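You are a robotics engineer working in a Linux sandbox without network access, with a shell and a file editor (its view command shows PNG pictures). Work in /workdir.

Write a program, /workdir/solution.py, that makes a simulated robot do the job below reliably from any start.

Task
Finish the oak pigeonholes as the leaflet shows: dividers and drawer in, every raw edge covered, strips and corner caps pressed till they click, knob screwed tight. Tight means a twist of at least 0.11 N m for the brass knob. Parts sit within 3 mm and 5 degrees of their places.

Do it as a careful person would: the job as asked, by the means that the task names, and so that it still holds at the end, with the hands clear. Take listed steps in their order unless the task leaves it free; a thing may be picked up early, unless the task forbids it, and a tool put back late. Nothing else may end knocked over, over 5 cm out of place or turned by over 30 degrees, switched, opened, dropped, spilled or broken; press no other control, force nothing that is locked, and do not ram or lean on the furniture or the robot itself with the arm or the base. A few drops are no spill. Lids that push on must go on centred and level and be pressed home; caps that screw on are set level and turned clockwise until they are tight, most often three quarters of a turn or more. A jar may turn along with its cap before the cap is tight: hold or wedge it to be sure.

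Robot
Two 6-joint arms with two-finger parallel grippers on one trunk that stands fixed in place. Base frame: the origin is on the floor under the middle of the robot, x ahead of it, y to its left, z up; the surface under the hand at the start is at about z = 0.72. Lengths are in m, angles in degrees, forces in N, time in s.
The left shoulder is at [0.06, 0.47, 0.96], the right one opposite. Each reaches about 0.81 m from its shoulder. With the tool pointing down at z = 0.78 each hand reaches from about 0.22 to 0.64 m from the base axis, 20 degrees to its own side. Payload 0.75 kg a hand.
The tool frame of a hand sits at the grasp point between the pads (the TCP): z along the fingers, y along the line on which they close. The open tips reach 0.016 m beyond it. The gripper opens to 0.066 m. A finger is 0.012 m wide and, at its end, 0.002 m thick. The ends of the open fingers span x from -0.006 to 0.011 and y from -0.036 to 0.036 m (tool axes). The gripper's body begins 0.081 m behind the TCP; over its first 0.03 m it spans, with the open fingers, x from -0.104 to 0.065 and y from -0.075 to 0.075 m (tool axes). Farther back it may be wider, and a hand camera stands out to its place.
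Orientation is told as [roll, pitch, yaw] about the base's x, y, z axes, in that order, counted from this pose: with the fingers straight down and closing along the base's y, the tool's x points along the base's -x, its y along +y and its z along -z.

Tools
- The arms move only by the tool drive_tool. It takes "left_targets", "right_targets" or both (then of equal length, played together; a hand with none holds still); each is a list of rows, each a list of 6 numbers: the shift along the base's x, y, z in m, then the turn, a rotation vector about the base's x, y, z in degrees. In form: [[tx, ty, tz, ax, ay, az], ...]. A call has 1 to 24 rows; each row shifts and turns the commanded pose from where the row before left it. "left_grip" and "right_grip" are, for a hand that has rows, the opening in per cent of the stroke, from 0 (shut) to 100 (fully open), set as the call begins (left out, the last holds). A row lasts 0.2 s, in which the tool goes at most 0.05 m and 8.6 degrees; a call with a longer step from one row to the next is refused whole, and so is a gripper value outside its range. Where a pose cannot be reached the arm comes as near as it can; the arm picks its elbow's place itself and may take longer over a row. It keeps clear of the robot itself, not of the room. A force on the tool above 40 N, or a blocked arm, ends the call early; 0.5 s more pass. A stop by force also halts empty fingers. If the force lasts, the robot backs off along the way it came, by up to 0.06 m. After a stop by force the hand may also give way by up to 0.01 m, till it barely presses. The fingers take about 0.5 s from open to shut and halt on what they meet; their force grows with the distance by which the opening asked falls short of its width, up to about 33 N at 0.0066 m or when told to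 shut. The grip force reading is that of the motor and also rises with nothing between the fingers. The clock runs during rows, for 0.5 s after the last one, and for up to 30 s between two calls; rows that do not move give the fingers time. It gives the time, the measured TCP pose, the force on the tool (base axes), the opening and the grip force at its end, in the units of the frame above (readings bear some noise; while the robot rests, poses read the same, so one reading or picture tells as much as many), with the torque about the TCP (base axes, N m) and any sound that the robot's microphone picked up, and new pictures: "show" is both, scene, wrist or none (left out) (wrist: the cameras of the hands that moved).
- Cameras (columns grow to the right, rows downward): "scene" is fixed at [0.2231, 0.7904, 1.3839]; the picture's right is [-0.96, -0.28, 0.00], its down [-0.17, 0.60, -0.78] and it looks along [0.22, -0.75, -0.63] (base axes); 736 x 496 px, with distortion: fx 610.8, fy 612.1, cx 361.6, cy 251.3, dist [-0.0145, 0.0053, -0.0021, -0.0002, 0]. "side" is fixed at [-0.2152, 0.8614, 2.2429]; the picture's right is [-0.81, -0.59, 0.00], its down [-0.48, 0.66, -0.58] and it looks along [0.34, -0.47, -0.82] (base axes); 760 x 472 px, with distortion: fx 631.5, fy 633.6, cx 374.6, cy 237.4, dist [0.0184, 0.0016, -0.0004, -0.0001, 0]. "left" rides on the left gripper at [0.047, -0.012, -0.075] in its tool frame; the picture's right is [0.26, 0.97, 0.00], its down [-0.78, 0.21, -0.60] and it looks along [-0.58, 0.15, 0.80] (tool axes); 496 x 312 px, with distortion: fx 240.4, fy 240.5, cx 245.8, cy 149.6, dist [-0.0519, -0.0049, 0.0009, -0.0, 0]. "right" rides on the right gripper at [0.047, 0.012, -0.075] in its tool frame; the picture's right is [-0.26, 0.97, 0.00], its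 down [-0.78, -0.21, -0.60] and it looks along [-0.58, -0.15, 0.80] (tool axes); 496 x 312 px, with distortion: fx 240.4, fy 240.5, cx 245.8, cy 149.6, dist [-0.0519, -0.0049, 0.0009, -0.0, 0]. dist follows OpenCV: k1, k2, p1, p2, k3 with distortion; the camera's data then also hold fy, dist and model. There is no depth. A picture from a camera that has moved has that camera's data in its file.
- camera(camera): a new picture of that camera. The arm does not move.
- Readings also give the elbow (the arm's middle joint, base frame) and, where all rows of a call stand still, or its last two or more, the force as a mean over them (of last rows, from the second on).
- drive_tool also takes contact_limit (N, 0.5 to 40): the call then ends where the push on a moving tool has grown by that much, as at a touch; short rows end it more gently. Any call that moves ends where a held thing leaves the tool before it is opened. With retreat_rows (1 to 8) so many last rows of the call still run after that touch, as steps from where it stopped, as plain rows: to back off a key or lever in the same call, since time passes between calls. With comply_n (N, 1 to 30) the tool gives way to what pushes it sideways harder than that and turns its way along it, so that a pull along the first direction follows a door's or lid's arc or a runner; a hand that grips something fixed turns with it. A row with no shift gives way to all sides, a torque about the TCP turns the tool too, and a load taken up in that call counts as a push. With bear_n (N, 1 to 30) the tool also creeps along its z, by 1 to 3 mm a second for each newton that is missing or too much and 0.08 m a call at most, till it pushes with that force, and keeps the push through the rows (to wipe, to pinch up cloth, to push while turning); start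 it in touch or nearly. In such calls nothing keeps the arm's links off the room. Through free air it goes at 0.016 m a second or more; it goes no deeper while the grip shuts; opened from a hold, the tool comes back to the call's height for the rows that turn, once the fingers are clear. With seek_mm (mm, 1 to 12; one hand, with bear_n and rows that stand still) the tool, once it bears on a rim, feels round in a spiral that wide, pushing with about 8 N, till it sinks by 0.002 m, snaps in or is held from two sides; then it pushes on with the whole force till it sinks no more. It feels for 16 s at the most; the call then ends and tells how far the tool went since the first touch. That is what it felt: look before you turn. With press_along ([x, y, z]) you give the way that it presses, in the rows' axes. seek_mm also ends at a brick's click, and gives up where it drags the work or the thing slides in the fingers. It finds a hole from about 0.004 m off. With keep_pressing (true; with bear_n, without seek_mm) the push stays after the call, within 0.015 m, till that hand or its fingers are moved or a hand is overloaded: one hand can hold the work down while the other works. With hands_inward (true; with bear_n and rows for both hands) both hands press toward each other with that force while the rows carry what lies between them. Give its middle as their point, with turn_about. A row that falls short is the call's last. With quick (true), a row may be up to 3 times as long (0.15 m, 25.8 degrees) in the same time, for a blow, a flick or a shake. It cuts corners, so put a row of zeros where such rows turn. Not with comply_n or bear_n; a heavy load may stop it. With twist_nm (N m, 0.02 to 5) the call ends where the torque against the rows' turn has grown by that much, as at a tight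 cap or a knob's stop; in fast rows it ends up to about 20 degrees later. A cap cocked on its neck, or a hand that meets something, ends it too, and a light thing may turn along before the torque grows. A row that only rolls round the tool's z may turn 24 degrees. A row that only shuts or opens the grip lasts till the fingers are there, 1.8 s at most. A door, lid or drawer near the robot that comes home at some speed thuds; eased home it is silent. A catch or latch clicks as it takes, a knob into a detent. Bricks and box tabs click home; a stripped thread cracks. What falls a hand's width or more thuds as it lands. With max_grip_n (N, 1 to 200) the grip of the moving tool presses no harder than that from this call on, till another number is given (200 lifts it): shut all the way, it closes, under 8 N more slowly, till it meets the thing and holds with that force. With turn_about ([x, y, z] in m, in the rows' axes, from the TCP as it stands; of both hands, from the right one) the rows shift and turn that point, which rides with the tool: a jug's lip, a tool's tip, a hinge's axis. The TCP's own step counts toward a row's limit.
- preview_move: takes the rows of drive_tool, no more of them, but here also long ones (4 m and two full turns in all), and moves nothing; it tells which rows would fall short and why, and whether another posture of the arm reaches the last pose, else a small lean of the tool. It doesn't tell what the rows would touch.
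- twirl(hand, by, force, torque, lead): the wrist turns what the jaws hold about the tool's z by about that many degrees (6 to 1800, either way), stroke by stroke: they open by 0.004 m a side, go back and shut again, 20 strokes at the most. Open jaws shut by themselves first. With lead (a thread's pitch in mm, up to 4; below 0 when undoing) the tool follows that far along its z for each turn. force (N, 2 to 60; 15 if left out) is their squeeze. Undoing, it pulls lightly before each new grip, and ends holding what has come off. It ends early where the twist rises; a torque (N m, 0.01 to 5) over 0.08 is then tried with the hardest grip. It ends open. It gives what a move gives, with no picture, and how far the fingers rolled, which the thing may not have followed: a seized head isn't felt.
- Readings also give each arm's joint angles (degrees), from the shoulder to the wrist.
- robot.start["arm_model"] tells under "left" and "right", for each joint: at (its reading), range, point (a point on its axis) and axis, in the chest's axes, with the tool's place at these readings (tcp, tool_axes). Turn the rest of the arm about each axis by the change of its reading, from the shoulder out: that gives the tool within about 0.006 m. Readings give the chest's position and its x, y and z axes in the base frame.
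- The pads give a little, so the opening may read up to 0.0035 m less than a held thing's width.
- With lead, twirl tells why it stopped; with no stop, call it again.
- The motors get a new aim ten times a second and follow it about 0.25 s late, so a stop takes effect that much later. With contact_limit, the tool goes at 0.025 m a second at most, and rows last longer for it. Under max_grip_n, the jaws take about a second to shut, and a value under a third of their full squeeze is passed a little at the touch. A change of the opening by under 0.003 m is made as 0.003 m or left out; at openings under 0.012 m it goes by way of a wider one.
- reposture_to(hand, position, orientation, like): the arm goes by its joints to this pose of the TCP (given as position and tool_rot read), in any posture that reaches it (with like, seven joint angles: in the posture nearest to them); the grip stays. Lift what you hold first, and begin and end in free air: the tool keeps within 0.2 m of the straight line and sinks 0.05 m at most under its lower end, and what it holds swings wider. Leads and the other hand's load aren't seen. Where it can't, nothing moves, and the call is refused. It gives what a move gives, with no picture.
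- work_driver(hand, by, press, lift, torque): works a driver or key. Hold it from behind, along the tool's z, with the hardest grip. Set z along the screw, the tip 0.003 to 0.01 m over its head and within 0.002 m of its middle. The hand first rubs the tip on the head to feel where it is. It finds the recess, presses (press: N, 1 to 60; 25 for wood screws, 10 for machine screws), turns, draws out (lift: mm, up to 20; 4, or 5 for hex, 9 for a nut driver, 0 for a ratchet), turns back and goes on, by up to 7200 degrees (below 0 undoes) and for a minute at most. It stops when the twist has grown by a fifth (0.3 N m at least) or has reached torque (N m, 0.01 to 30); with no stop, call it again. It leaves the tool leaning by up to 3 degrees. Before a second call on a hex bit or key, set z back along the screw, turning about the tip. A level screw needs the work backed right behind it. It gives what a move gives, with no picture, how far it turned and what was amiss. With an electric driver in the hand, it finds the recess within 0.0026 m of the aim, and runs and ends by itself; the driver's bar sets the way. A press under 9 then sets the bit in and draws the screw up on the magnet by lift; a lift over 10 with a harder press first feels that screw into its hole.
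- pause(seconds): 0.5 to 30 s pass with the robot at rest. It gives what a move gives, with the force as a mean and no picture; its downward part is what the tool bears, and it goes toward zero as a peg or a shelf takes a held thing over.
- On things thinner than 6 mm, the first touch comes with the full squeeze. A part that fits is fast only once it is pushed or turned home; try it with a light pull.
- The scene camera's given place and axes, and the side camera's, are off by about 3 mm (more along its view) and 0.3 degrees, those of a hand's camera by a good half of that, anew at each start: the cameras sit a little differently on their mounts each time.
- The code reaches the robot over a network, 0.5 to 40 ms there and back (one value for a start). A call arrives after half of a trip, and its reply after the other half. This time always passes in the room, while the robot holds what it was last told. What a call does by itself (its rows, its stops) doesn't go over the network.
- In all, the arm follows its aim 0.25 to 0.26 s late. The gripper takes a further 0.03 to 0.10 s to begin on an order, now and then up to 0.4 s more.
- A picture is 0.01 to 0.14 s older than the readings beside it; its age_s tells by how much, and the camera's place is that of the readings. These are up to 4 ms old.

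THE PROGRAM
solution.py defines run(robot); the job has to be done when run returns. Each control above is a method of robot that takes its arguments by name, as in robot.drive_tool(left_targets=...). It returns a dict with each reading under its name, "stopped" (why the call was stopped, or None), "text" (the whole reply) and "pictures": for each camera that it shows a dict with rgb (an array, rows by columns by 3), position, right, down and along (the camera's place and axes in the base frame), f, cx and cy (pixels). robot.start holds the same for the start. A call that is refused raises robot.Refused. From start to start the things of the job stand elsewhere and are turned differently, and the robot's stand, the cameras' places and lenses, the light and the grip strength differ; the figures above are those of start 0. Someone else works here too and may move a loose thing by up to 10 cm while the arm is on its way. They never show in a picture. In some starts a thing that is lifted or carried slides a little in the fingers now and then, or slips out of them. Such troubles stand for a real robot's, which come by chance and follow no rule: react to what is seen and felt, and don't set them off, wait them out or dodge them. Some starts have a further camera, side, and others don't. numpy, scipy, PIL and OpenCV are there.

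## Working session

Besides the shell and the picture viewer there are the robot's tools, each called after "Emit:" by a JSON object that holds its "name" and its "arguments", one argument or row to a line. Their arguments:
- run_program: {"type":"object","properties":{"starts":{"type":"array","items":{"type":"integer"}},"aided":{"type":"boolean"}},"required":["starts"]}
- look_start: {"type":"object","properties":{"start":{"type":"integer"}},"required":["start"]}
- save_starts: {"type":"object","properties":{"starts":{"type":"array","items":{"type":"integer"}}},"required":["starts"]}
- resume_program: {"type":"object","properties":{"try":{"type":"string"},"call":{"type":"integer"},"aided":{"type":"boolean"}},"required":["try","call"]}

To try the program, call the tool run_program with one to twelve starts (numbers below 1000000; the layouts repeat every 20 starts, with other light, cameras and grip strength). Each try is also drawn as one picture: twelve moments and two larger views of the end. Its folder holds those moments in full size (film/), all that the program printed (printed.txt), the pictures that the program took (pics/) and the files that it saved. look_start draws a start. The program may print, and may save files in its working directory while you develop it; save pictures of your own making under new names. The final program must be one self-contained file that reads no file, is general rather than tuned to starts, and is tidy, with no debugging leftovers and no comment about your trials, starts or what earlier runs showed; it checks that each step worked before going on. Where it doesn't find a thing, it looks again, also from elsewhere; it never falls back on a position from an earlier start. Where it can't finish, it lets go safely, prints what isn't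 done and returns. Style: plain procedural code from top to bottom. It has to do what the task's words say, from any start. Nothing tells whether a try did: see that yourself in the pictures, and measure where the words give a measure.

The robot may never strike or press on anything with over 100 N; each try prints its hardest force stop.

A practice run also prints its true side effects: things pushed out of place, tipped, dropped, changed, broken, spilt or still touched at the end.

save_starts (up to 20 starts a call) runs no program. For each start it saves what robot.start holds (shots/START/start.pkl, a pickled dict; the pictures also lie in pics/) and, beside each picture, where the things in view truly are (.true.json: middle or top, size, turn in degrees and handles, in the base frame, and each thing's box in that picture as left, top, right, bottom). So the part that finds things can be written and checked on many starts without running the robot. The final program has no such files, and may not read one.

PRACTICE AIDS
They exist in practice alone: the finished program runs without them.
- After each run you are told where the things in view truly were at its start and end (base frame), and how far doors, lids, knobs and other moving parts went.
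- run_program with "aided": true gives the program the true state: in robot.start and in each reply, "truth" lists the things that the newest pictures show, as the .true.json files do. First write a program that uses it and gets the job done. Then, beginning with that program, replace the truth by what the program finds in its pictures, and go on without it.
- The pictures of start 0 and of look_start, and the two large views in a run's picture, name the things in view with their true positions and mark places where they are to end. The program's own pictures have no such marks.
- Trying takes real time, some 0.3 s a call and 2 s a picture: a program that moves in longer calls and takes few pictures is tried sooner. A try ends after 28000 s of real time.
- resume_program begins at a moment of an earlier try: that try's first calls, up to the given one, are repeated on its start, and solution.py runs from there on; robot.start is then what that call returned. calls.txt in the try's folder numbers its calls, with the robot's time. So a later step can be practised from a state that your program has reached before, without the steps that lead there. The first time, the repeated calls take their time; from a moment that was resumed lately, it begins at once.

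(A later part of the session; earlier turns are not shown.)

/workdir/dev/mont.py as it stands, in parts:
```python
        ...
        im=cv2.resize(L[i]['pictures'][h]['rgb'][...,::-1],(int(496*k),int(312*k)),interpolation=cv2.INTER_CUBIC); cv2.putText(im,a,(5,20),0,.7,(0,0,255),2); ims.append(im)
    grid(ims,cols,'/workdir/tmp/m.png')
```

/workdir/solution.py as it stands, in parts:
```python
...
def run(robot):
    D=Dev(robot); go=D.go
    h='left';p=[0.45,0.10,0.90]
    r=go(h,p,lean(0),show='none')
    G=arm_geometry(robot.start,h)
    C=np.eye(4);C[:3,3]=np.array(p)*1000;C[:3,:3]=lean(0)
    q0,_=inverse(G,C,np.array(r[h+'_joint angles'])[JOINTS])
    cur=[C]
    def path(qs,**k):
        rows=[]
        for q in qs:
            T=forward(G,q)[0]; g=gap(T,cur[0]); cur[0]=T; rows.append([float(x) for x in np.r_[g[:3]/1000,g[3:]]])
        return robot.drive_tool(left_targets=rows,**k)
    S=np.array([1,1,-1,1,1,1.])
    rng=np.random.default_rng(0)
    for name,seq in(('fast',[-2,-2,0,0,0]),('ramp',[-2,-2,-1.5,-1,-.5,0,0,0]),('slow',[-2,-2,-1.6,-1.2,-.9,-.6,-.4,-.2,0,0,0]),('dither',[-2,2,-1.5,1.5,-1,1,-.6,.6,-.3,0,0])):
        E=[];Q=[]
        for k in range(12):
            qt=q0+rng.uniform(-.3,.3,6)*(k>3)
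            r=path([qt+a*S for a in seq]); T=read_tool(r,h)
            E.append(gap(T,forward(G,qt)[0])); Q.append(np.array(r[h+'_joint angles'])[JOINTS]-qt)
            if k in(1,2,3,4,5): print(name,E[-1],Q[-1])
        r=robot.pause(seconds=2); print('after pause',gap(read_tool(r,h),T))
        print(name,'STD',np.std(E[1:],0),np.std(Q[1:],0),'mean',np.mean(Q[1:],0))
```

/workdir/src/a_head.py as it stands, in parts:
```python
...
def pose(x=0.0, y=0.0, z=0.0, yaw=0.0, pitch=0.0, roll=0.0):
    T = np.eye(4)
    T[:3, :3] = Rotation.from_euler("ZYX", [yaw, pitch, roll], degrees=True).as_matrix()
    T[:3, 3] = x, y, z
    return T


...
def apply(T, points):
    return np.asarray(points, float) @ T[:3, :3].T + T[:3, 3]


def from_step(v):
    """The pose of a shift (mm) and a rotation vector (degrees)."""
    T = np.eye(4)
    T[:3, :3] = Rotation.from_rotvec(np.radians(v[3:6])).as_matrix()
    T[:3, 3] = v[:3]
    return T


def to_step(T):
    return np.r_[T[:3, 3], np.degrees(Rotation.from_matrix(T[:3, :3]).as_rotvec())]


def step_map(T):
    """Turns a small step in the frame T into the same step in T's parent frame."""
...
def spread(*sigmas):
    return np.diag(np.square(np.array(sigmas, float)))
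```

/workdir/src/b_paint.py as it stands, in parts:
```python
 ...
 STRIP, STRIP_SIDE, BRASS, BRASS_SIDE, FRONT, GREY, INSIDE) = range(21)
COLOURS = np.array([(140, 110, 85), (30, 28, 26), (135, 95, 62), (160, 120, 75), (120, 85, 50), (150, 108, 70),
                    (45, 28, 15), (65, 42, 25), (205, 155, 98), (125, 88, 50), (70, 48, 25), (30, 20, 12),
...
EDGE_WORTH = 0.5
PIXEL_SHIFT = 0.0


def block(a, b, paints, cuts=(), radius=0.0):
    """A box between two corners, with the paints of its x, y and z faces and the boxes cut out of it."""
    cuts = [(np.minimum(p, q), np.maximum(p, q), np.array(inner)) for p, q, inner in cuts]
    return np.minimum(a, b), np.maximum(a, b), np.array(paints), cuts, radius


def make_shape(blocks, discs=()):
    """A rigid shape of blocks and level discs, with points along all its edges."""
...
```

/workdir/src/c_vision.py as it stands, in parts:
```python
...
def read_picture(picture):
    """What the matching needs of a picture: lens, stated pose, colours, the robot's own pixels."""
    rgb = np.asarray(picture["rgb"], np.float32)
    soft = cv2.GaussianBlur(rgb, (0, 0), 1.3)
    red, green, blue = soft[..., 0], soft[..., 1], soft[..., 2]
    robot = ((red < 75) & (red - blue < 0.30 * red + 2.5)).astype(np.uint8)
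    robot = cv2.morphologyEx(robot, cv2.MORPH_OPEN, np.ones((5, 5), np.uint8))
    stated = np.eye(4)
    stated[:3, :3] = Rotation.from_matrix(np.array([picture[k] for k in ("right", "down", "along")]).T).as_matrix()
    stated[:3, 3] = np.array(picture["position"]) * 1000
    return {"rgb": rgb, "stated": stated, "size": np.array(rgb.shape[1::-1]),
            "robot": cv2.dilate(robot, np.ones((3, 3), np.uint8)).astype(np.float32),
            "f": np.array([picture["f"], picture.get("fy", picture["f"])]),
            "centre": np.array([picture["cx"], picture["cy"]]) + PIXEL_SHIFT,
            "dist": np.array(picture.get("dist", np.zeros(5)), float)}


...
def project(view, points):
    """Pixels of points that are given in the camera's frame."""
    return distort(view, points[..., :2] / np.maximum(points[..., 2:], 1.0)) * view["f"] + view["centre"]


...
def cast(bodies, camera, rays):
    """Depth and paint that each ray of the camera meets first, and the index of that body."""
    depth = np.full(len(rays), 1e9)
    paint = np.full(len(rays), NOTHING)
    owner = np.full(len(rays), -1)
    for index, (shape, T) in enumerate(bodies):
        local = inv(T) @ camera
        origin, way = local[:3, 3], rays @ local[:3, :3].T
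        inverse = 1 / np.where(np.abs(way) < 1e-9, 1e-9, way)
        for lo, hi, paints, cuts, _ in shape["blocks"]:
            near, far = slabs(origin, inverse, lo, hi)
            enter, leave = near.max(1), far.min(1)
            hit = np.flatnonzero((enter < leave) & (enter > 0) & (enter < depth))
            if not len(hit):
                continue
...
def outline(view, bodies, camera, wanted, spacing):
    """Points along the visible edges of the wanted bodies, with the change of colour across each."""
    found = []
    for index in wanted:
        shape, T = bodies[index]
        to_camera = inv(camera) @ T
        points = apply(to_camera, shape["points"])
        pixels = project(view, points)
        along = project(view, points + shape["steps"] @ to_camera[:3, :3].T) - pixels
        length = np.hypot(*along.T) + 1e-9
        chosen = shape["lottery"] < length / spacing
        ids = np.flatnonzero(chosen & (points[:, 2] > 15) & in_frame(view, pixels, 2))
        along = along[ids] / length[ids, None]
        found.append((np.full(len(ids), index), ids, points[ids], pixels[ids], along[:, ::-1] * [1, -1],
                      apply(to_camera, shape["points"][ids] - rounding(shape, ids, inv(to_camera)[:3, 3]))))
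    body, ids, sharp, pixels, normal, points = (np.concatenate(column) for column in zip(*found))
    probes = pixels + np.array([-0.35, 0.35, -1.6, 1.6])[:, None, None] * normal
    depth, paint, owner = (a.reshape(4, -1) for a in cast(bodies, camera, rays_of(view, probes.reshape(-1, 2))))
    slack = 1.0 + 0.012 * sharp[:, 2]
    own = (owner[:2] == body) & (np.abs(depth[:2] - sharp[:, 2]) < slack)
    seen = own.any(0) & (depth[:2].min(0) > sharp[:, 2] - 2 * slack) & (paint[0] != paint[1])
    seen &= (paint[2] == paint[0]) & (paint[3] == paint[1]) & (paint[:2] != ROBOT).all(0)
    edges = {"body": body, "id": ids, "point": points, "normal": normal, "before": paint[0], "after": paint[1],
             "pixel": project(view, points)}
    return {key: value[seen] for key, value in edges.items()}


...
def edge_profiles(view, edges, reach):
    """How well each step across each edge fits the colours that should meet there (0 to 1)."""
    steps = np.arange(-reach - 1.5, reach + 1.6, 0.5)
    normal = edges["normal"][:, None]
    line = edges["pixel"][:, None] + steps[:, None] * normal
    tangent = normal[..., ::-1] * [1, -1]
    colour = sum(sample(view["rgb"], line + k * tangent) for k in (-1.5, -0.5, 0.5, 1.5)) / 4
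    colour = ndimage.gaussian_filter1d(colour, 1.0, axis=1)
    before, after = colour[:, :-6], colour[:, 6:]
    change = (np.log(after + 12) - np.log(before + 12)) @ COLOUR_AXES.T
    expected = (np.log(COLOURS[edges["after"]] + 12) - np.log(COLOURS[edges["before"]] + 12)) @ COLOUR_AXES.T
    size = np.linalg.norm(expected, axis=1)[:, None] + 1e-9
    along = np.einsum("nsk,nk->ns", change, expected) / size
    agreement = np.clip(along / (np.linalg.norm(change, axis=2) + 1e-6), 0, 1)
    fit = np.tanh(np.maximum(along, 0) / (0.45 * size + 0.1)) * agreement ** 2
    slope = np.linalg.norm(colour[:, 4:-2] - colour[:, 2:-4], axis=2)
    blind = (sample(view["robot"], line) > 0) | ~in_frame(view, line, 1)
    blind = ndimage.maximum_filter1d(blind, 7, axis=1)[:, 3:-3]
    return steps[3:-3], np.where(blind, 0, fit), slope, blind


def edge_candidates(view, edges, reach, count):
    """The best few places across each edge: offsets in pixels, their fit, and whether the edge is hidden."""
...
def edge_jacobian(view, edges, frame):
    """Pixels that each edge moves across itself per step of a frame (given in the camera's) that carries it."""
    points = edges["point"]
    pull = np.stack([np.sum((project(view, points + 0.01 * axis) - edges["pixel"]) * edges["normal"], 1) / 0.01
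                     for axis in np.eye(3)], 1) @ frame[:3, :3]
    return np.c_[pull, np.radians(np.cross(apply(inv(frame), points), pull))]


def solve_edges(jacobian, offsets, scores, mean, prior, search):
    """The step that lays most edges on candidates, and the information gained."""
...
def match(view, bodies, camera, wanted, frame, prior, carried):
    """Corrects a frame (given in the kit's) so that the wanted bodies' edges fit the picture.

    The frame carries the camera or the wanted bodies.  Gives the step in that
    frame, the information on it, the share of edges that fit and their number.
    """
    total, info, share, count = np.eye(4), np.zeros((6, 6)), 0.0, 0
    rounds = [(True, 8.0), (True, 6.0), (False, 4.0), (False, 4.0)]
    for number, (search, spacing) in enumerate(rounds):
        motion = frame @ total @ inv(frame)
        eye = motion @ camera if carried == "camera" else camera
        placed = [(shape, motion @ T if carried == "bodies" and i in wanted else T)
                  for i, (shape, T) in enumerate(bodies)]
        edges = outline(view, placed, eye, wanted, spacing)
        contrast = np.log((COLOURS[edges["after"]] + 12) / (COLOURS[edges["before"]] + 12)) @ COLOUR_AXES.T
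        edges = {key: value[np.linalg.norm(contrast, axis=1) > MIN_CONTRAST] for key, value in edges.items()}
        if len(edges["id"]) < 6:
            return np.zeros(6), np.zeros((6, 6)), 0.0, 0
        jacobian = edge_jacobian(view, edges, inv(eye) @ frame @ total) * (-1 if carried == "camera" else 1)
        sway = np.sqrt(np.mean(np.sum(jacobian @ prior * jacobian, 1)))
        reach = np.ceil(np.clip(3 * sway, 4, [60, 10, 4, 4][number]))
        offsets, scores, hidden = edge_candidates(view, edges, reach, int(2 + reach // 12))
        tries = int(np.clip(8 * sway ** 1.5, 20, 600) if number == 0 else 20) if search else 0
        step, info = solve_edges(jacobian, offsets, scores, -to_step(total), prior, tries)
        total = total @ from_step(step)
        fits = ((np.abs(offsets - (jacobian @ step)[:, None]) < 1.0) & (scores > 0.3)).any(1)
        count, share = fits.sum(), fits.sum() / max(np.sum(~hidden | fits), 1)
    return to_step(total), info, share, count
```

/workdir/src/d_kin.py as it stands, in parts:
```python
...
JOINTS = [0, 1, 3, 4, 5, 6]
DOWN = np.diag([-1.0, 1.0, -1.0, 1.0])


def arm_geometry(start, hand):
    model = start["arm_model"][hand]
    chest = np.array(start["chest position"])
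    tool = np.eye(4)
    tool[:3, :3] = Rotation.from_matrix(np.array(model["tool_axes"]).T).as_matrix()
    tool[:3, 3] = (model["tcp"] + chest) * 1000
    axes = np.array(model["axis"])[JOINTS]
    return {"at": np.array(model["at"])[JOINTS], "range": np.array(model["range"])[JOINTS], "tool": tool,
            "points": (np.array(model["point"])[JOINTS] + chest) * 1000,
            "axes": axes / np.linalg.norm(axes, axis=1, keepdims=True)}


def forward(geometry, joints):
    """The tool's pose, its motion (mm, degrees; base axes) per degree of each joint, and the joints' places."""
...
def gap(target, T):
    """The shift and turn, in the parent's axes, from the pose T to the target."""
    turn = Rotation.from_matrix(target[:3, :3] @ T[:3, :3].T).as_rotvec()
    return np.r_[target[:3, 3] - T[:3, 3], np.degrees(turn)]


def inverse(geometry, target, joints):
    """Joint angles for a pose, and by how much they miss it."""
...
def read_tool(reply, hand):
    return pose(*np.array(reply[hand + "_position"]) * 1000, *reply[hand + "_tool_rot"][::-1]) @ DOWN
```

```bash
cd /workdir; mkdir -p old; cp -r src dev old/; python3 - <<'E'
import re
s=open('src/b_paint.py').read()
a=s.index('COLOURS = '); b=s.index('COLOUR_AXES')
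s=s[:a]+'''COLOURS = np.array([(133, 114, 90), (30, 28, 26), (124, 89, 59), (131, 98, 66), (101, 70, 43), (117, 83, 54),
                    (46, 30, 16), (68, 44, 26), (181, 139, 93), (112, 80, 50), (90, 62, 36), (38, 22, 10),
                    (184, 160, 137), (209, 171, 102), (105, 67, 42), (54, 32, 15), (139, 92, 24), (103, 60, 10),
                    (127, 88, 58), (135, 112, 93), (74, 62, 50)], float)
'''+s[b:]
s=s.replace('PIXEL_SHIFT = 0.0\n','')
open('src/b_paint.py','w').write(s)
s=open('src/c_vision.py').read()
s=s.replace(' + PIXEL_SHIFT','')
s=s.replace('''    for index, (shape, T) in enumerate(bodies):
        local''','''    for index, (shape, T) in enumerate(bodies.values()):
        local''')
s=s.replace('''    for index in wanted:
        shape, T = bodies[index]
''','''    for name in wanted:
        index, (shape, T) = list(bodies).index(name), bodies[name]
''')
s=s.replace('''        placed = [(shape, motion @ T if carried == "bodies" and i in wanted else T)
                  for i, (shape, T) in enumerate(bodies)]''','''        placed = {name: (shape, motion @ T if carried == "bodies" and name in wanted else T)
                  for name, (shape, T) in bodies.items()}''')
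open('src/c_vision.py','w').write(s)
E
cat > src/b_shapes.py <<'E'


# ---------------------------------------------------------------- the drawing of the kit

RIM = 90.0
SIDES = [(s, t) for s in (-1, 1) for t in (-1, 1)]


def carcass_shape():
    groove, slot, cuts = [RAW_SIDE, RAW_SIDE, WHITE], [SLOT] * 3, []
    for s, t in SIDES:
        cuts.append(((s * 94, t * 47.5 - 8.5, 6), (s * 97, t * 47.5 + 8.5, RIM), groove))
        cuts.append(((t * 32 - 6.5, s * 134.45, 6), (t * 32 + 6.5, s * 137.45, RIM), groove))
    for s in (-1, 1):
        cuts.append(((s * 102 - 2.5, -122.5, RIM - 9), (s * 102 + 2.5, 122.5, RIM), slot))
        cuts.append(((-82, s * 142.45 - 2.5, RIM - 9), (82, s * 142.45 + 2.5, RIM), slot))
    hollow = ((-94, -134.45, 6), (94, 134.45, RIM), [OAK, OAK, WHITE])
    return make_shape([block((-110, -150.45, 0), (110, 150.45, RIM), [OAK, OAK, RAW], cuts + [hollow] + cuts[:8]),
                       block((25, -25, 6), (75, 25, 6.1), [LABEL] * 3)],
                      [((s * 102, t * 142.45, RIM), 3.4, HOLE) for s, t in SIDES])


def divider_shape(length, thickness, slot, grooved):
    """The origin of every part is the middle of its top face."""
    y = thickness / 2
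    cuts = [((t * 32 - 6.5, s * y, -84), (t * 32 + 6.5, s * (y - 3), 0), [RAW_SIDE] * 3) for s, t in SIDES if grooved]
    cuts.append(((-slot / 2, -2.5, -9), (slot / 2, 2.5, 0), [SLOT] * 3))
    return make_shape([block((-length / 2, -y, -84), (length / 2, y, 0), [RAW_SIDE, OAK, RAW], cuts)])


def strip_shape(length, width):
    return make_shape([block((-length / 2, -width / 2, -STRIP_HEAD), (length / 2, width / 2, 0),
                             [STRIP_SIDE, STRIP_SIDE, STRIP], radius=1.0)])


def cap_shape():
    return make_shape([block((-8, -8, -10), (8, 8, 0), [BRASS_SIDE, BRASS_SIDE, BRASS], radius=1.0)])


def drawer_shape():
    hollow = ((-34.5, -23, -88), (34.5, 27, -16), [INSIDE] * 3)
    return make_shape([block((-38.5, -27, -12), (38.5, 27, 0), [OAK, OAK, FRONT], radius=0.5),
                       block((-38.4, -26.9, -92), (38.4, 26.9, -12), [GREY] * 3, [hollow])],
                      [((0, 0, 0), 3.2, HOLE)])


def knob_shape():
    return make_shape([block((-3, -3, -20), (3, 3, -10), [BRASS_SIDE] * 3)], [((0, 0, -6), 12, BRASS)])


def board_shape(strips):
    blocks = [block((-175, -430, -18), (175, 430, 0), [BOARD_SIDE, BOARD_SIDE, BOARD]),
              block((-180, -3000, -40), (3000, 3000, -18), [TABLE] * 3)]
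    for s, t in SIDES:
        corner = (s * 122.8, t * 163.2, 0)
        blocks.append(block(corner, (s * 81.4, t * 151.9, 12), [RAW_SIDE, RAW_SIDE, BRACKET]))
        blocks.append(block(corner, (s * 111.5, t * 121.8, 12), [RAW_SIDE, RAW_SIDE, BRACKET]))
    for part in strips:
        (x, y, top), (length, width, _) = part["nest"][:3, 3], part["size"]
        reach = np.array([length / 2 - 3, width / 2 - 3])
        blocks.append(block(np.r_[(x, y) - reach, 0], np.r_[(x, y) + reach, top - STRIP_HEAD], [REST] * 3))
    return make_shape(blocks)


STRIP_HEAD = 6.0


def kit_parts():
    """Each part's kind, size, shape, nest on the packing board and home in the carcass."""
    parts = {}

    def add(name, kind, size, shape, nest, home):
        parts[name] = {"name": name, "kind": kind, "size": size, "shape": shape, "nest": nest, "home": home}

    upright, short = divider_shape(192.8, 16, 164, True), divider_shape(83.7, 12, 55, False)
    add("right upright", "divider", (192.8, 16, 84), upright, pose(50, 340, 72), pose(0, -47.5, RIM))
    add("left upright", "divider", (192.8, 16, 84), upright, pose(50, 390, 72), pose(0, 47.5, RIM))
    add("right divider", "divider", (83.7, 12, 84), short, pose(105, 240, 72), pose(32, -94.95, RIM, 90))
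    add("middle divider", "divider", (83.7, 12, 84), short, pose(105, 290, 72), pose(-32, 0, RIM, 90))
    add("left divider", "divider", (83.7, 12, 84), short, pose(-5, 290, 72), pose(32, 94.95, RIM, 90))
    corners = {"far right": (1, -1), "near right": (-1, -1), "far left": (1, 1), "near left": (-1, 1)}
    for i, (corner, (s, t)) in enumerate(corners.items()):
        add(corner + " cap", "cap", (16, 16, 18), cap_shape(), pose(-115, 390 - 42 * i, 10),
            pose(s * 102, t * 142.45, RIM + 10))
    top = RIM + STRIP_HEAD
    for i, (wall, s) in enumerate({"far": 1, "near": -1}.items()):
        add(wall + " strip", "strip", (268, 16, 14), strip_shape(268, 16), pose(-5, -205 - 39 * i, 16),
            pose(s * 102, 0, top, 90))
    walls = {"left wall": 142.45, "left upright": 47.5, "right upright": -47.5, "right wall": -142.45}
    for i, (wall, y) in enumerate(walls.items()):
        add(wall + " strip", "strip", (187, 16, 14), strip_shape(187, 16), pose(-55, -283 - 39 * i, 16),
            pose(0, y, top))
    for i, divider in enumerate(["left divider", "middle divider", "right divider"]):
        add(divider + " strip", "strip", (78, 12, 14), strip_shape(78, 12), pose(110, -283 - 39 * i, 16),
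            parts[divider]["home"] @ pose(z=STRIP_HEAD))
    add("drawer", "drawer", (77, 54, 92), drawer_shape(), pose(-10, 225, 92), pose(-66, 0, 98, -90))
    add("knob", "knob", (24, 24, 30), knob_shape(), pose(-115, 205, 22), pose(-66, 0, 120))
    return parts


def kit_bodies(parts):
    """The shapes of the kit as it is packed, with their poses."""
    bodies = {"board": (board_shape([p for p in parts.values() if p["kind"] == "strip"]), pose()),
              "carcass": (carcass_shape(), pose())}
    bodies.update({name: (part["shape"], part["nest"]) for name, part in parts.items()})
    return bodies
E
cat > dev/lib0.py <<'E'
import glob
_cnt={'rec':None,'play':None}
def COUNT(length):
    if _cnt['play'] is not None: return next(_cnt['play'])
    c=int(length/1.5)+1
    if _cnt['rec'] is not None: _cnt['rec'].append(c)
    return c
for _f in sorted(glob.glob('/workdir/src/*.py')): exec(compile(open(_f).read(),_f,'exec'))
np.set_printoptions(precision=2,suppress=True,linewidth=170)
KIT0=pose(453,-15,738)
def overlay(view,bodies,camera,k=1.5,wanted=None,label=None,spacing=3,mask=False):
    e=outline(view,bodies,camera,wanted or list(bodies),spacing)
    rgb=view['rgb'].astype(np.uint8)[...,::-1].copy()
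    if mask: rgb[view['robot']>0,0]=120
    im=cv2.resize(rgb,None,fx=k,fy=k,interpolation=cv2.INTER_CUBIC)
    if len(e['id']):
        off,sc,hid=edge_candidates(view,e,4,2)
        ok=((np.abs(off)<1)&(sc>.3)).any(1)
        for p,o,h in zip(e['pixel'],ok,hid):
            q=np.round((p+.5)*k-.5).astype(int)
            if not h: im[q[1]:q[1]+(2 if k>1.2 else 1),q[0]:q[0]+(2 if k>1.2 else 1)]=(0,255,0) if o else (255,0,255)
    if label: cv2.putText(im,label,(5,20),0,.6,(0,0,255),2)
    return im
def grid(ims,cols,name='/workdir/tmp/m.png'):
    ims=list(ims); H=max(i.shape[0] for i in ims); W=max(i.shape[1] for i in ims)
    ims=[np.pad(i,((0,H-i.shape[0]),(0,W-i.shape[1]),(0,0))) for i in ims]
    while len(ims)%cols: ims.append(ims[0]*0)
    cv2.imwrite(name,np.vstack([np.hstack(ims[j:j+cols]) for j in range(0,len(ims),cols)]))
E
python3 - <<'E'
import sys; sys.path.insert(0,'/workdir/dev')
from lib0 import *; import pickle
L=pickle.load(open('runs/003_start3/log.pkl','rb'))
for h in ('left','right'):
    M=np.array([to_step(inv(read_tool(r,h))@read_picture(r['pictures'][h])['stated']) for r in L if h in r['pictures']])
    print(M.mean(0),M.std(0),M[0])
B=kit_bodies(kit_parts())
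ims=[]
for s in (0,1,2,3):
    st=pickle.load(open(f'shots/{s}/start.pkl','rb'))
    v=read_picture(st['pictures']['scene'])
    cam=inv(KIT0)@v['stated']
    step,info,share,count=match(v,B,cam,list(B),cam,spread(3,3,5,.3,.3,.3),'camera')
    print(step,share,count)
    ims.append(overlay(v,B,cam@from_step(step),1.2))
grid(ims,2)
E
```

```text
[ 47.68 -12.96 -76.19 -31.15 -23.97  72.53] [0.58 0.39 0.16 0.05 0.03 0.03] [ 47.98 -12.52 -76.14 -31.14 -24.02  72.52]
[ 47.15  12.53 -75.44 -25.69 -33.38 100.89] [0.17 0.15 0.15 0.04 0.05 0.03] [ 47.21  12.76 -75.38 -25.73 -33.37 100.88]
[ 5.15 -2.01 -0.15 -0.02  0.07  0.07] 0.9311178247734139 1541
[-2.56 -2.16  5.09  0.02 -0.01 -0.01] 0.879284649776453 1180
[-0.81 -2.57 -3.44  0.05 -0.26 -0.29] 0.904532967032967 1317
[ 1.86  1.51 -7.7   0.03  0.38  0.31] 0.937799043062201 1372
```

View /workdir/tmp/m.png

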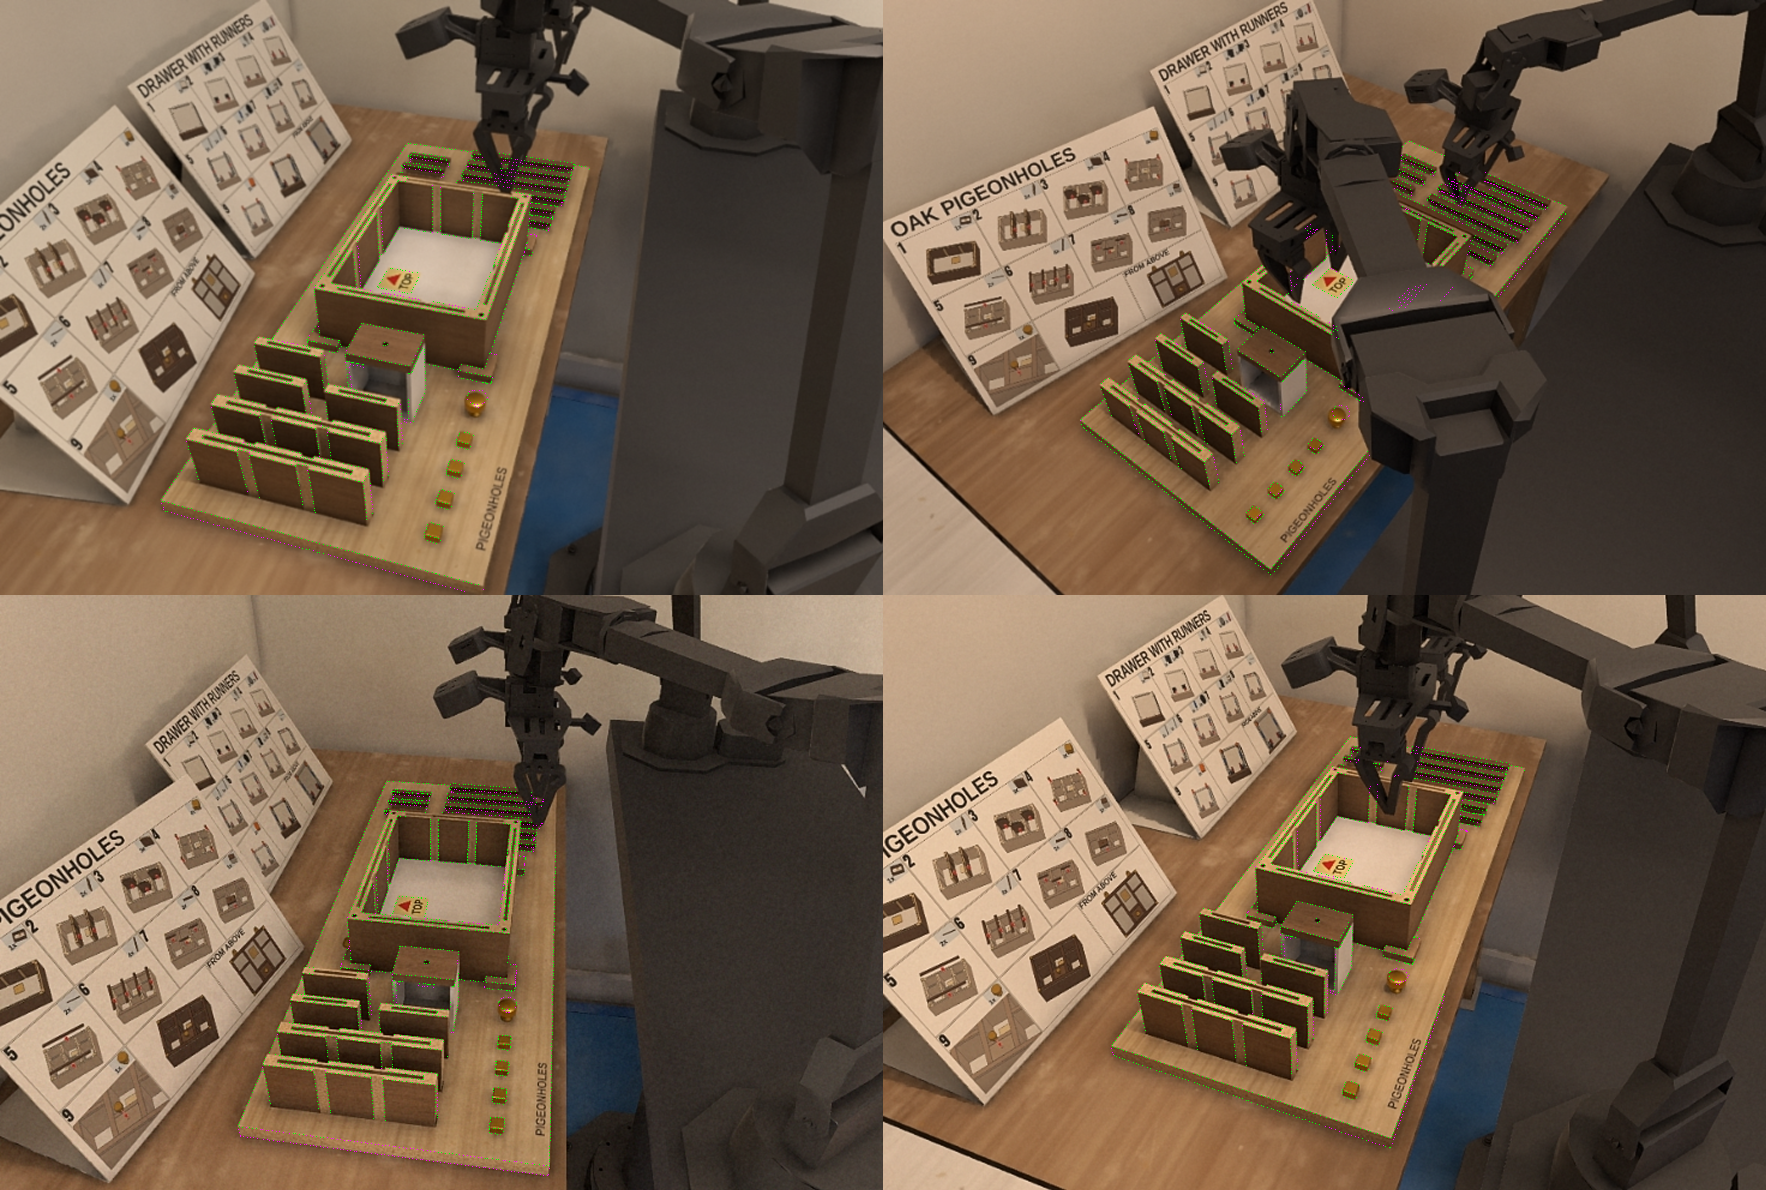

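```bash
cd /workdir; cat > src/e_track.py <<'E'


# ---------------------------------------------------------------- where the hands really are

BASE, OFFSETS, MOUNT, LOCAL = (slice(i, i + 6) for i in range(0, 24, 6))
LOCAL_SPREAD = spread(0.6, 0.6, 0.6, 0.14, 0.14, 0.14)
FINGER_HULLS = [np.array([(-1.5, 0, 16), (8.3, 0, 16), (8.3, 2, 16), (-1.5, 2, 16), (-28, 7, -60), (-28, 30, -60),
                          (22, 6, -50), (22, 30, -50)], float),
                np.array([(x, y, z) for x, z in ((20, -44), (31, -52), (31, -66), (0, -66)) for y in (7, 30)], float)]
FINGER_LINES = np.array([[(-2.64, 0.22, 12), (-19.39, 4.78, -35)], [(9.03, 3.45, 12), (18.52, 23.6, -35)]])
TIP = np.array([3.4, 0.0, 15.8])


def new_arm(start, hand):
    """An arm's readings, and the errors that lie between them and its true pose in the kit's frame."""
    geometry, tool = arm_geometry(start, hand), read_tool(start, hand)
    joints = inverse(geometry, tool, np.array(start[hand + "_joint angles"])[JOINTS])[0]
    cov = spread(4, 4, 4, 0.4, 0.4, 0.4, 0.5, 0.7, 0.9, 2, 2, 1.5, 1.2, 1.2, 1.8, 0.2, 0.2, 0.2, 0, 0, 0, 0, 0, 0)
    cov[LOCAL, LOCAL] = LOCAL_SPREAD
    return {"hand": hand, "geometry": geometry, "joints": joints, "width": start[hand + "_grip_width"] * 1000,
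            "base": pose(), "offsets": np.zeros(6), "local": np.zeros(6), "cov": cov,
            "mount": inv(tool) @ read_picture(start["pictures"][hand])["stated"],
            "aim": forward(geometry, joints + droop(geometry, joints))[0], "slack": np.zeros(6),
            "held": None, "grasp": pose()}


def tool_pose(arm):
    return arm["base"] @ forward(arm["geometry"], arm["joints"] + arm["offsets"])[0] @ from_step(arm["local"])


def joints_for(arm, target, near):
    """The joint readings at which the tool truly has this pose, and by how much they miss it."""
    wanted = inv(arm["base"]) @ target @ inv(from_step(arm["local"]))
    joints, miss = inverse(arm["geometry"], wanted, near + arm["offsets"])
    return joints - arm["offsets"], miss


def take_readings(cell, reply):
    """Follows both arms to their new readings; what was learnt for one spot fades as a hand leaves it."""
    cell["reply"] = reply
    for hand, arm in cell["arms"].items():
        tool = read_tool(reply, hand)
        moved = gap(tool, forward(arm["geometry"], arm["joints"])[0])
        kept = np.exp(-np.linalg.norm(moved[:3]) / 250 - np.linalg.norm(moved[3:]) / 60 - 0.01)
        arm["joints"] = inverse(arm["geometry"], tool, np.array(reply[hand + "_joint angles"])[JOINTS])[0]
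        arm["width"] = reply[hand + "_grip_width"] * 1000
        arm["local"] *= kept
        arm["cov"][LOCAL] *= kept
        arm["cov"][:, LOCAL] *= kept
        arm["cov"][LOCAL, LOCAL] += (1 - kept ** 2) * LOCAL_SPREAD
        if arm["held"]:
            place_body(cell, arm["held"], tool_pose(arm) @ arm["grasp"])


def place_body(cell, name, T):
    cell["bodies"][name] = (cell["bodies"][name][0], T)


def camera_errors(arm):
    """How each of the arm's errors moves its camera, as a step in the camera's frame."""
    T, J, _ = forward(arm["geometry"], arm["joints"] + arm["offsets"])
    from_tool = step_map(inv(arm["mount"]))
    in_tool = np.r_[T[:3, :3].T @ J[:3], T[:3, :3].T @ J[3:]]
    return np.c_[step_map(inv(tool_pose(arm) @ arm["mount"])), from_tool @ in_tool, np.eye(6), from_tool]


def correct_arm(arm, H, step, info):
    """Spreads a measured step over the arm's errors (a Kalman update)."""
    cov, prior = arm["cov"], H @ arm["cov"] @ H.T
    info = np.linalg.solve(np.eye(6) + info @ spread(0.15, 0.15, 0.15, 0.05, 0.05, 0.05), info)
    change = cov @ H.T @ np.linalg.solve(prior, step)
    cov -= cov @ H.T @ np.linalg.solve(np.eye(6) + info @ prior, info) @ H @ cov
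    arm["cov"] = (cov + cov.T) / 2
    arm["base"] = from_step(change[BASE]) @ arm["base"]
    arm["offsets"] += change[OFFSETS]
    arm["mount"] = arm["mount"] @ from_step(change[MOUNT])
    arm["local"] += change[LOCAL]


def finger_points(arm, points, side):
    """Points of one finger in the camera's frame."""
    return apply(inv(arm["mount"]), (points + (0, arm["width"] / 2, 0)) * (1, side, 1))


def hand_view(arm, picture):
    """A hand camera's picture with its own fingers masked."""
    view = read_picture(picture)
    fingers = np.zeros(view["robot"].shape, np.uint8)
    for side in (-1, 1):
        for hull in FINGER_HULLS:
            mixes = np.linspace(hull[:, None], hull[None], 5).reshape(-1, 3)
            pixels = project(view, finger_points(arm, mixes, side))
            cv2.fillConvexPoly(fingers, cv2.convexHull(np.round(pixels).astype(np.int32)), 1)
    view["robot"] = np.maximum(view["robot"], cv2.dilate(fingers, np.ones((3, 3), np.uint8)))
    return view


def calibrate_mount(arm, picture):
    """Finds how the camera sits on the hand from the outline of the fingers."""
    view = read_picture(picture)
    view["robot"][:] = 0
    for reach, tries in ((14, 60), (4, 0)):
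        points, normals = [], []
        for side in (-1, 1):
            middle = project(view, finger_points(arm, FINGER_LINES.mean((0, 1)), side))
            for ends in FINGER_LINES:
                line = finger_points(arm, np.linspace(*ends, 30), side)
                pixels = project(view, line)
                normal = np.gradient(pixels, axis=0)[:, ::-1] * (1, -1)
                normal *= np.sign(normal[15] @ (pixels[15] - middle)) / np.hypot(*normal.T)[:, None]
                points.append(line)
                normals.append(normal)
        points = np.concatenate(points)
        edges = {"point": points, "pixel": project(view, points), "normal": np.concatenate(normals),
                 "before": np.full(len(points), ROBOT), "after": np.full(len(points), TABLE)}
        offsets, scores, _ = edge_candidates(view, edges, reach, 3)
        step, info = solve_edges(-edge_jacobian(view, edges, pose()), offsets, scores, np.zeros(6),
                                 arm["cov"][MOUNT, MOUNT], tries)
        arm["mount"] = arm["mount"] @ from_step(step)
    correct_arm(arm, np.eye(24)[MOUNT], np.zeros(6), info / 4)


def locate_hand(cell, arm, view, wanted):
    """Corrects the arm's pose from a picture of things whose poses are known; tells whether they fitted."""
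    H = camera_errors(arm)
    camera = tool_pose(arm) @ arm["mount"]
    step, info, share, count = match(view, cell["bodies"], camera, wanted, camera, H @ arm["cov"] @ H.T, "camera")
    good = share > 0.5 and count > 30
    if good:
        correct_arm(arm, H, step, info)
        if arm["held"]:
            place_body(cell, arm["held"], tool_pose(arm) @ arm["grasp"])
    NOTE("hand", arm["hand"], step, round(share, 2), count)
    return good
E
cat >> src/d_kin.py <<'E'


def droop(geometry, joints):
    """By how many degrees the arm's own weight holds each joint behind its aim."""
    T, J, points = forward(geometry, joints)
    torque = np.zeros(6)
    for carriers, mass, centre in ((2, 0.8, (points[1] + points[2]) / 2), (4, 0.7, (points[2] + points[4]) / 2),
                                   (6, 1.0, apply(T, (-20, 10, -120)))):
        lever = np.cross(centre - points[:carriers], (0, 0, 9.81e-3 * mass))
        torque[:carriers] += np.sum(lever * J[3:, :carriers].T, 1)
    return SOFTNESS * torque
E
python3 - <<'E'
s=open('/workdir/src/d_kin.py').read()
s=s.replace('''DOWN = np.diag''','''SOFTNESS = np.array([0.0, 0.15, 0.12, 0.35, 0.35, 0.35])
FRICTION = np.array([0.18, 0.70, 0.42, 0.12, 0.12, 0.27])
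DOWN = np.diag''')
open('/workdir/src/d_kin.py','w').write(s)
E
cat > src/f_move.py <<'E'


# ---------------------------------------------------------------- moving

def shifted(T, step):
    """The pose after a shift and a turn about its own origin, both in the parent's axes."""
    out = from_step(np.asarray(step, float))
    out[:3, :3] = out[:3, :3] @ T[:3, :3]
    out[:3, 3] += T[:3, 3]
    return out


def between(start, end, stride, turn):
    """Poses along the straight way, at most a stride (mm) and a turn (degrees) apart."""
    way = gap(end, start)
    count = max(1, int(np.ceil(max(np.linalg.norm(way[:3]) / stride, np.linalg.norm(way[3:]) / turn))))
    return [shifted(start, way * (i + 1) / count) for i in range(count)]


def send(cell, arm, aims, **options):
    """Commands these poses (base frame) row by row; gives the reply."""
    rows, last = [], arm["aim"]
    for aim in aims:
        for T in between(last, aim, 49, 8.5):
            rows.append((gap(T, last) * (1e-3, 1e-3, 1e-3, 1, 1, 1)).tolist())
            last = T
    if "grip" in options:
        options[arm["hand"] + "_grip"] = float(np.clip(options.pop("grip") / 0.66, 0, 100))
    for first in range(0, len(rows), 24):
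        reply = cell["robot"].drive_tool(**{arm["hand"] + "_targets": rows[first:first + 24]}, **options)
        take_readings(cell, reply)
        if reply["stopped"]:
            break
    arm["aim"] = last
    if reply["stopped"] or "bear_n" in options:
        arm["slack"] = np.zeros(6)
        rest_aim(arm, 1.0)
    return reply


def rest_aim(arm, trust):
    """Draws the remembered aim toward the one that explains where the free arm has come to rest."""
    joints = arm["joints"] + droop(arm["geometry"], arm["joints"]) + FRICTION * arm["slack"]
    arm["aim"] = shifted(arm["aim"], trust * gap(forward(arm["geometry"], joints)[0], arm["aim"]))


def aims_along(arm, path):
    """The aims that lead the joints along this path in spite of their droop and friction."""
    aims, last = [], arm["joints"]
    for joints in path:
        turning = np.abs(joints - last) > 0.04
        arm["slack"] = np.where(turning, np.sign(joints - last), arm["slack"])
        last = np.where(turning, joints, last)
        aims.append(forward(arm["geometry"], joints + droop(arm["geometry"], joints) + FRICTION * arm["slack"])[0])
    return aims


def joint_path(arm, targets, stride, turn):
    path, T = [arm["joints"]], tool_pose(arm)
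    for target in targets:
        for T in between(T, target, stride, turn):
            path.append(joints_for(arm, T, path[-1])[0])
    return path[1:]


def move(cell, arm, *targets, stride=35.0, turn=7.0, free=True, **options):
    """Takes the tool through these true poses of the kit's frame along straight lines."""
    aims = aims_along(arm, joint_path(arm, targets, stride, turn))
    reply = send(cell, arm, aims + aims[-1:], **options)
    if free and not reply["stopped"]:
        rest_aim(arm, 0.8)
    NOTE("move", arm["hand"], gap(tool_pose(arm), targets[-1]), reply["stopped"])
    return reply


def set_grip(cell, arm, width, **options):
    return send(cell, arm, [arm["aim"]], grip=width, **options)


def picture_from(cell, arm):
    reply = cell["robot"].camera(camera=arm["hand"])
    take_readings(cell, reply)
    return hand_view(arm, reply["pictures"][arm["hand"]])


def tool_at(point, yaw, lean=0.0):
    """The tool's pose with its fingertips at this point; a positive lean points them along the yaw's direction."""
    return pose(*point, yaw, -lean) @ DOWN @ pose(*-TIP)
E
cat > dev/harness.py <<'E'
# dev-only: logging proxy, checkpoints
import pickle,time,copy,os
np.set_printoptions(precision=2,suppress=True,linewidth=190)
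DEV={'n':0,'looks':[],'cell':None,'t0':time.time(),'verbose':True}
def NOTE(*a): print('  ',DEV['n'],*a)
class Proxy:
    def __init__(s,robot): s._r=robot; s.start=robot.start; s.Refused=robot.Refused
    def __getattr__(s,name):
        f=getattr(s._r,name)
        def call(**k):
            r=f(**k); DEV['n']+=1
            ex=[l for l in r['text'].split('\n') if not l.startswith(('left_','right_','chest','clock','left joints','right joints'))]
            if ex and name!='camera': print('  *',DEV['n'],name,ex)
            DEV['last']=r
            with open('replies.pkl','ab') as o: pickle.dump((DEV['n'],name,k,r),o)
            return r
        return call
def slim(cell):
    return copy.deepcopy({k:v for k,v in cell.items() if k not in('robot','reply','bodies','parts')})|{'poses':{n:b[1].copy() for n,b in cell['bodies'].items()}}
def SNAP(cell,tag=''):
    with open('states.pkl','ab') as o: pickle.dump((DEV['n'],tag,slim(cell)),o)
def CHECK(cell,tag):
    SNAP(cell,'CHECK '+tag); print('== CHECK',tag,'call',DEV['n'],'clock',cell['reply']['clock'],'real',round(time.time()-DEV['t0']))
def stream(path):
    with open(path,'rb') as f:
        while True:
            try: yield pickle.load(f)
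            except EOFError: return
def fatten(s):
    parts=kit_parts(); B=kit_bodies(parts); cell=copy.deepcopy(s); poses=cell.pop('poses')
    cell['parts']=parts; cell['bodies']={n:(B[n][0],poses[n]) for n in poses}
    return cell
def RESUME(robot,run,call):
    import glob
    d=glob.glob(f'/workdir/runs/{run}*')[0]
    s=[s for n,t,s in stream(d+'/states.pkl') if n==call][-1]
    cell=fatten(s); cell['robot']=Proxy(robot); cell['reply']=robot.start; DEV['n']=call
    return cell
E
cat > dev/mk.py <<'E'
import sys,glob
src=''.join(open(f).read() for f in sorted(glob.glob('/workdir/src/*.py')))
src=src.replace('COUNT(length)','int(length / 1.5) + 1')
open('/workdir/solution.py','w').write(src+'\n\n'+open('/workdir/dev/harness.py').read()+'\n\n'+open(sys.argv[1]).read())
E
cat >> dev/lib0.py <<'E'
exec(open('/workdir/dev/harness.py').read())
def rundir(run): return glob.glob(f'/workdir/runs/{run}*')[0]
def replies(run): return {n:(name,k,r) for n,name,k,r in stream(rundir(run)+'/replies.pkl')}
def states(run): return {n:s for n,t,s in stream(rundir(run)+'/states.pkl')}
E
cat > tmp/d.py <<'E'
import sys; sys.path.insert(0,'/workdir/dev')
from lib0 import *; import pickle,lib0
L=pickle.load(open('runs/003_start3/log.pkl','rb'))
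parts=kit_parts()
cell={'arms':{h:new_arm(L[0],h) for h in('left','right')},'bodies':kit_bodies(parts)}
for h,a in cell['arms'].items():
    a['base']=inv(KIT0); m0=a['mount'].copy()
    if len(sys.argv)>1: calibrate_mount(a,L[0]['pictures'][h]); print('finger mount',to_step(inv(m0)@a['mount']),np.sqrt(np.diag(a['cov']))[MOUNT])
    a['m0']=m0
ims=[]
for i,r in enumerate(L[1:],1):
    take_readings(cell,r); h=r['hand']; a=cell['arms'][h]; DEV['n']=i
    if h not in r['pictures']: continue
    v=hand_view(a,r['pictures'][h])
    locate_hand(cell,a,v,list(cell['bodies']))
    if i in(4,8,16,28,40,45): ims.append(overlay(v,cell['bodies'],tool_pose(a)@a['mount'],1.2,mask=True))
for a in cell['arms'].values(): print(to_step(KIT0@a['base']),a['offsets'],to_step(inv(a['m0'])@a['mount']),np.sqrt(np.diag(a['cov'])))
grid(ims,3)
E
python3 tmp/d.py | tail -6;  python3 tmp/d.py 1
```

```text
   44 hand left [ 0.24  0.22  0.53  0.05  0.08 -0.04] 0.91 741
   45 hand left [-0.66 -0.26  0.55  0.07  0.12  0.06] 0.85 263
   46 hand left [ 0.24  0.05 -0.35 -0.02 -0.01  0.07] 0.81 248
   47 hand left [-0.33  0.14 -0.11 -0.03  0.08  0.05] 0.88 300
[-9.98 -0.47 -0.01 -0.01  0.49  0.27] [-0.15 -0.15 -0.73  0.91 -0.    0.38] [-1.19  0.12  0.57 -0.06 -0.03  0.01] [2.07 1.71 1.74 0.09 0.11 0.24 0.24 0.16 0.11 0.07 0.11 0.21 0.36 0.64 0.79 0.07 0.13 0.16 0.48 0.44 0.49 0.1  0.11 0.08]
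[-3.86  1.33  1.77  0.15  0.56  0.02] [-0.39 -0.48 -0.1   1.17  1.71  0.68] [ 0.26  1.29  2.4  -0.32 -0.08 -0.05] [1.97 1.69 1.43 0.08 0.1  0.24 0.24 0.14 0.1  0.05 0.09 0.21 0.32 0.47 0.53 0.06 0.13 0.16 0.53 0.54 0.51 0.12 0.12 0.11]
finger mount [-1.39  0.12  0.56 -0.02  0.01 -0.04] [0.38 0.36 0.55 0.18 0.18 0.14]
finger mount [-0.06  1.83  2.19 -0.21  0.05 -0.16] [0.37 0.36 0.53 0.18 0.18 0.14]
   2 hand right [-1.75  4.37 -0.66  2.06 -0.5   1.06] 0.79 415
   3 hand right [ 0.81  0.02 -0.36  0.03 -0.05 -0.03] 0.79 510
   4 hand right [ 1.1  -0.25  1.49 -0.21 -0.32  0.01] 0.83 461
   5 hand right [ 0.42 -0.04 -0.58  0.08 -0.06  0.06] 0.87 497
   6 hand right [ 0.    0.08  0.28 -0.1  -0.   -0.1 ] 0.72 406
   7 hand right [ 0.3   0.01 -0.36 -0.07 -0.03  0.  ] 0.79 333
   8 hand right [ 0.3  -0.18  0.19 -0.09 -0.19 -0.01] 0.64 287
   9 hand right [-0.17 -0.31 -0.17 -0.09  0.12  0.05] 0.9 823
   10 hand right [ 0.4   0.04 -0.19 -0.07 -0.05 -0.03] 0.73 598
   11 hand right [-0.04 -0.02  0.02  0.05 -0.01  0.03] 0.74 705
   12 hand right [-0.08  0.17 -0.43  0.08  0.03  0.06] 0.87 906
   13 hand right [-0.46 -0.14  0.12 -0.03  0.09  0.07] 0.89 1042
   14 hand right [ 0.1   0.05 -0.04  0.06  0.03  0.11] 0.85 651
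   15 hand right [ 0.17  0.24 -0.02 -0.01  0.01 -0.11] 0.88 937
   16 hand right [-0.5  -0.25 -0.28 -0.04  0.04  0.1 ] 0.82 698
   17 hand right [-0.06  0.38 -0.11  0.08 -0.01  0.07] 0.93 1007
   18 hand right [ 0.22  0.06 -0.19  0.01 -0.05 -0.03] 0.92 1122
   19 hand right [ 0.33  0.15 -0.02  0.1  -0.03 -0.04] 0.94 997
   20 hand right [-0.15 -0.13  0.06 -0.01 -0.01  0.03] 0.92 1186
   21 hand right [ 0.14 -0.01 -0.01 -0.    0.01 -0.03] 0.97 1030
   22 hand right [-0.07 -0.15  0.03 -0.07 -0.03 -0.01] 0.93 736
   23 hand right [ 0.27 -0.   -0.01  0.04 -0.04  0.04] 0.95 547
   24 hand right [ 0.28 -0.12 -0.03 -0.08  0.01 -0.05] 0.94 1071
   25 hand right [-0.15  0.28 -0.09  0.01  0.04 -0.04] 0.81 319
   26 hand left [-1.03  0.42 -2.38  0.49 -0.55 -1.32] 0.95 585
   27 hand left [ 0.26 -0.62  0.7  -0.02  0.07  0.1 ] 0.93 601
   28 hand left [-0.13 -0.4   0.15  0.02  0.08  0.04] 0.98 477
   29 hand left [ 0.08  0.01  0.12 -0.07 -0.04 -0.08] 0.94 666
   30 hand left [-0.46 -0.16 -0.2   0.1   0.18  0.03] 0.91 897
   31 hand left [-0.05  0.04  0.35 -0.06 -0.02  0.02] 0.91 1102
   32 hand left [ 0.41  0.04  0.3  -0.04 -0.06 -0.03] 0.9 577
   33 hand left [ 0.26 -0.63 -0.22 -0.12 -0.14 -0.01] 0.87 843
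   34 hand left [-0.55  0.36  0.08 -0.04 -0.09 -0.08] 0.89 749
   35 hand left [-0.14 -0.15 -0.21  0.05  0.01  0.  ] 0.93 792
   36 hand left [ 0.07 -0.28  0.34 -0.11  0.   -0.11] 0.85 711
   37 hand left [ 0.36 -0.13 -0.39 -0.06 -0.04 -0.01] 0.92 932
   38 hand left [ 0.29  0.11 -0.08  0.04  0.01 -0.  ] 0.93 1133
   39 hand left [-0.06 -0.06 -0.01 -0.03  0.02  0.01] 0.9 836
   40 hand left [-0.05 -0.39  0.17  0.02 -0.06 -0.01] 0.88 786
   41 hand left [-0.21 -0.04  0.02 -0.06  0.05  0.09] 0.9 805
   42 hand left [ 0.03 -0.04  0.    0.   -0.06  0.02] 0.95 537
   43 hand left [ 0.77 -0.24 -0.13 -0.15 -0.12  0.02] 0.89 537
   44 hand left [ 0.28  0.18  0.5   0.04  0.08 -0.04] 0.91 740
   45 hand left [-0.63 -0.27  0.54  0.07  0.12  0.06] 0.85 263
   46 hand left [ 0.25  0.05 -0.36 -0.02 -0.01  0.07] 0.8 247
   47 hand left [-0.3   0.14 -0.13 -0.03  0.08  0.05] 0.88 300
[-9.96 -0.41  0.07 -0.02  0.49  0.26] [-0.15 -0.15 -0.73  0.91 -0.01  0.32] [-1.37  0.07  0.6  -0.06  0.01 -0.04] [2.06 1.7  1.56 0.09 0.11 0.24 0.24 0.16 0.11 0.07 0.11 0.16 0.27 0.28 0.45 0.07 0.1  0.11 0.48 0.43 0.49 0.1  0.11 0.08]
[-3.96  1.4   1.48  0.15  0.56  0.02] [-0.4  -0.48 -0.1   1.17  1.72  0.8 ] [ 0.09  1.6   2.26 -0.33 -0.   -0.16] [1.96 1.68 1.37 0.08 0.1  0.24 0.24 0.14 0.1  0.05 0.09 0.16 0.25 0.26 0.38 0.06 0.1  0.11 0.53 0.53 0.51 0.12 0.12 0.11]
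```

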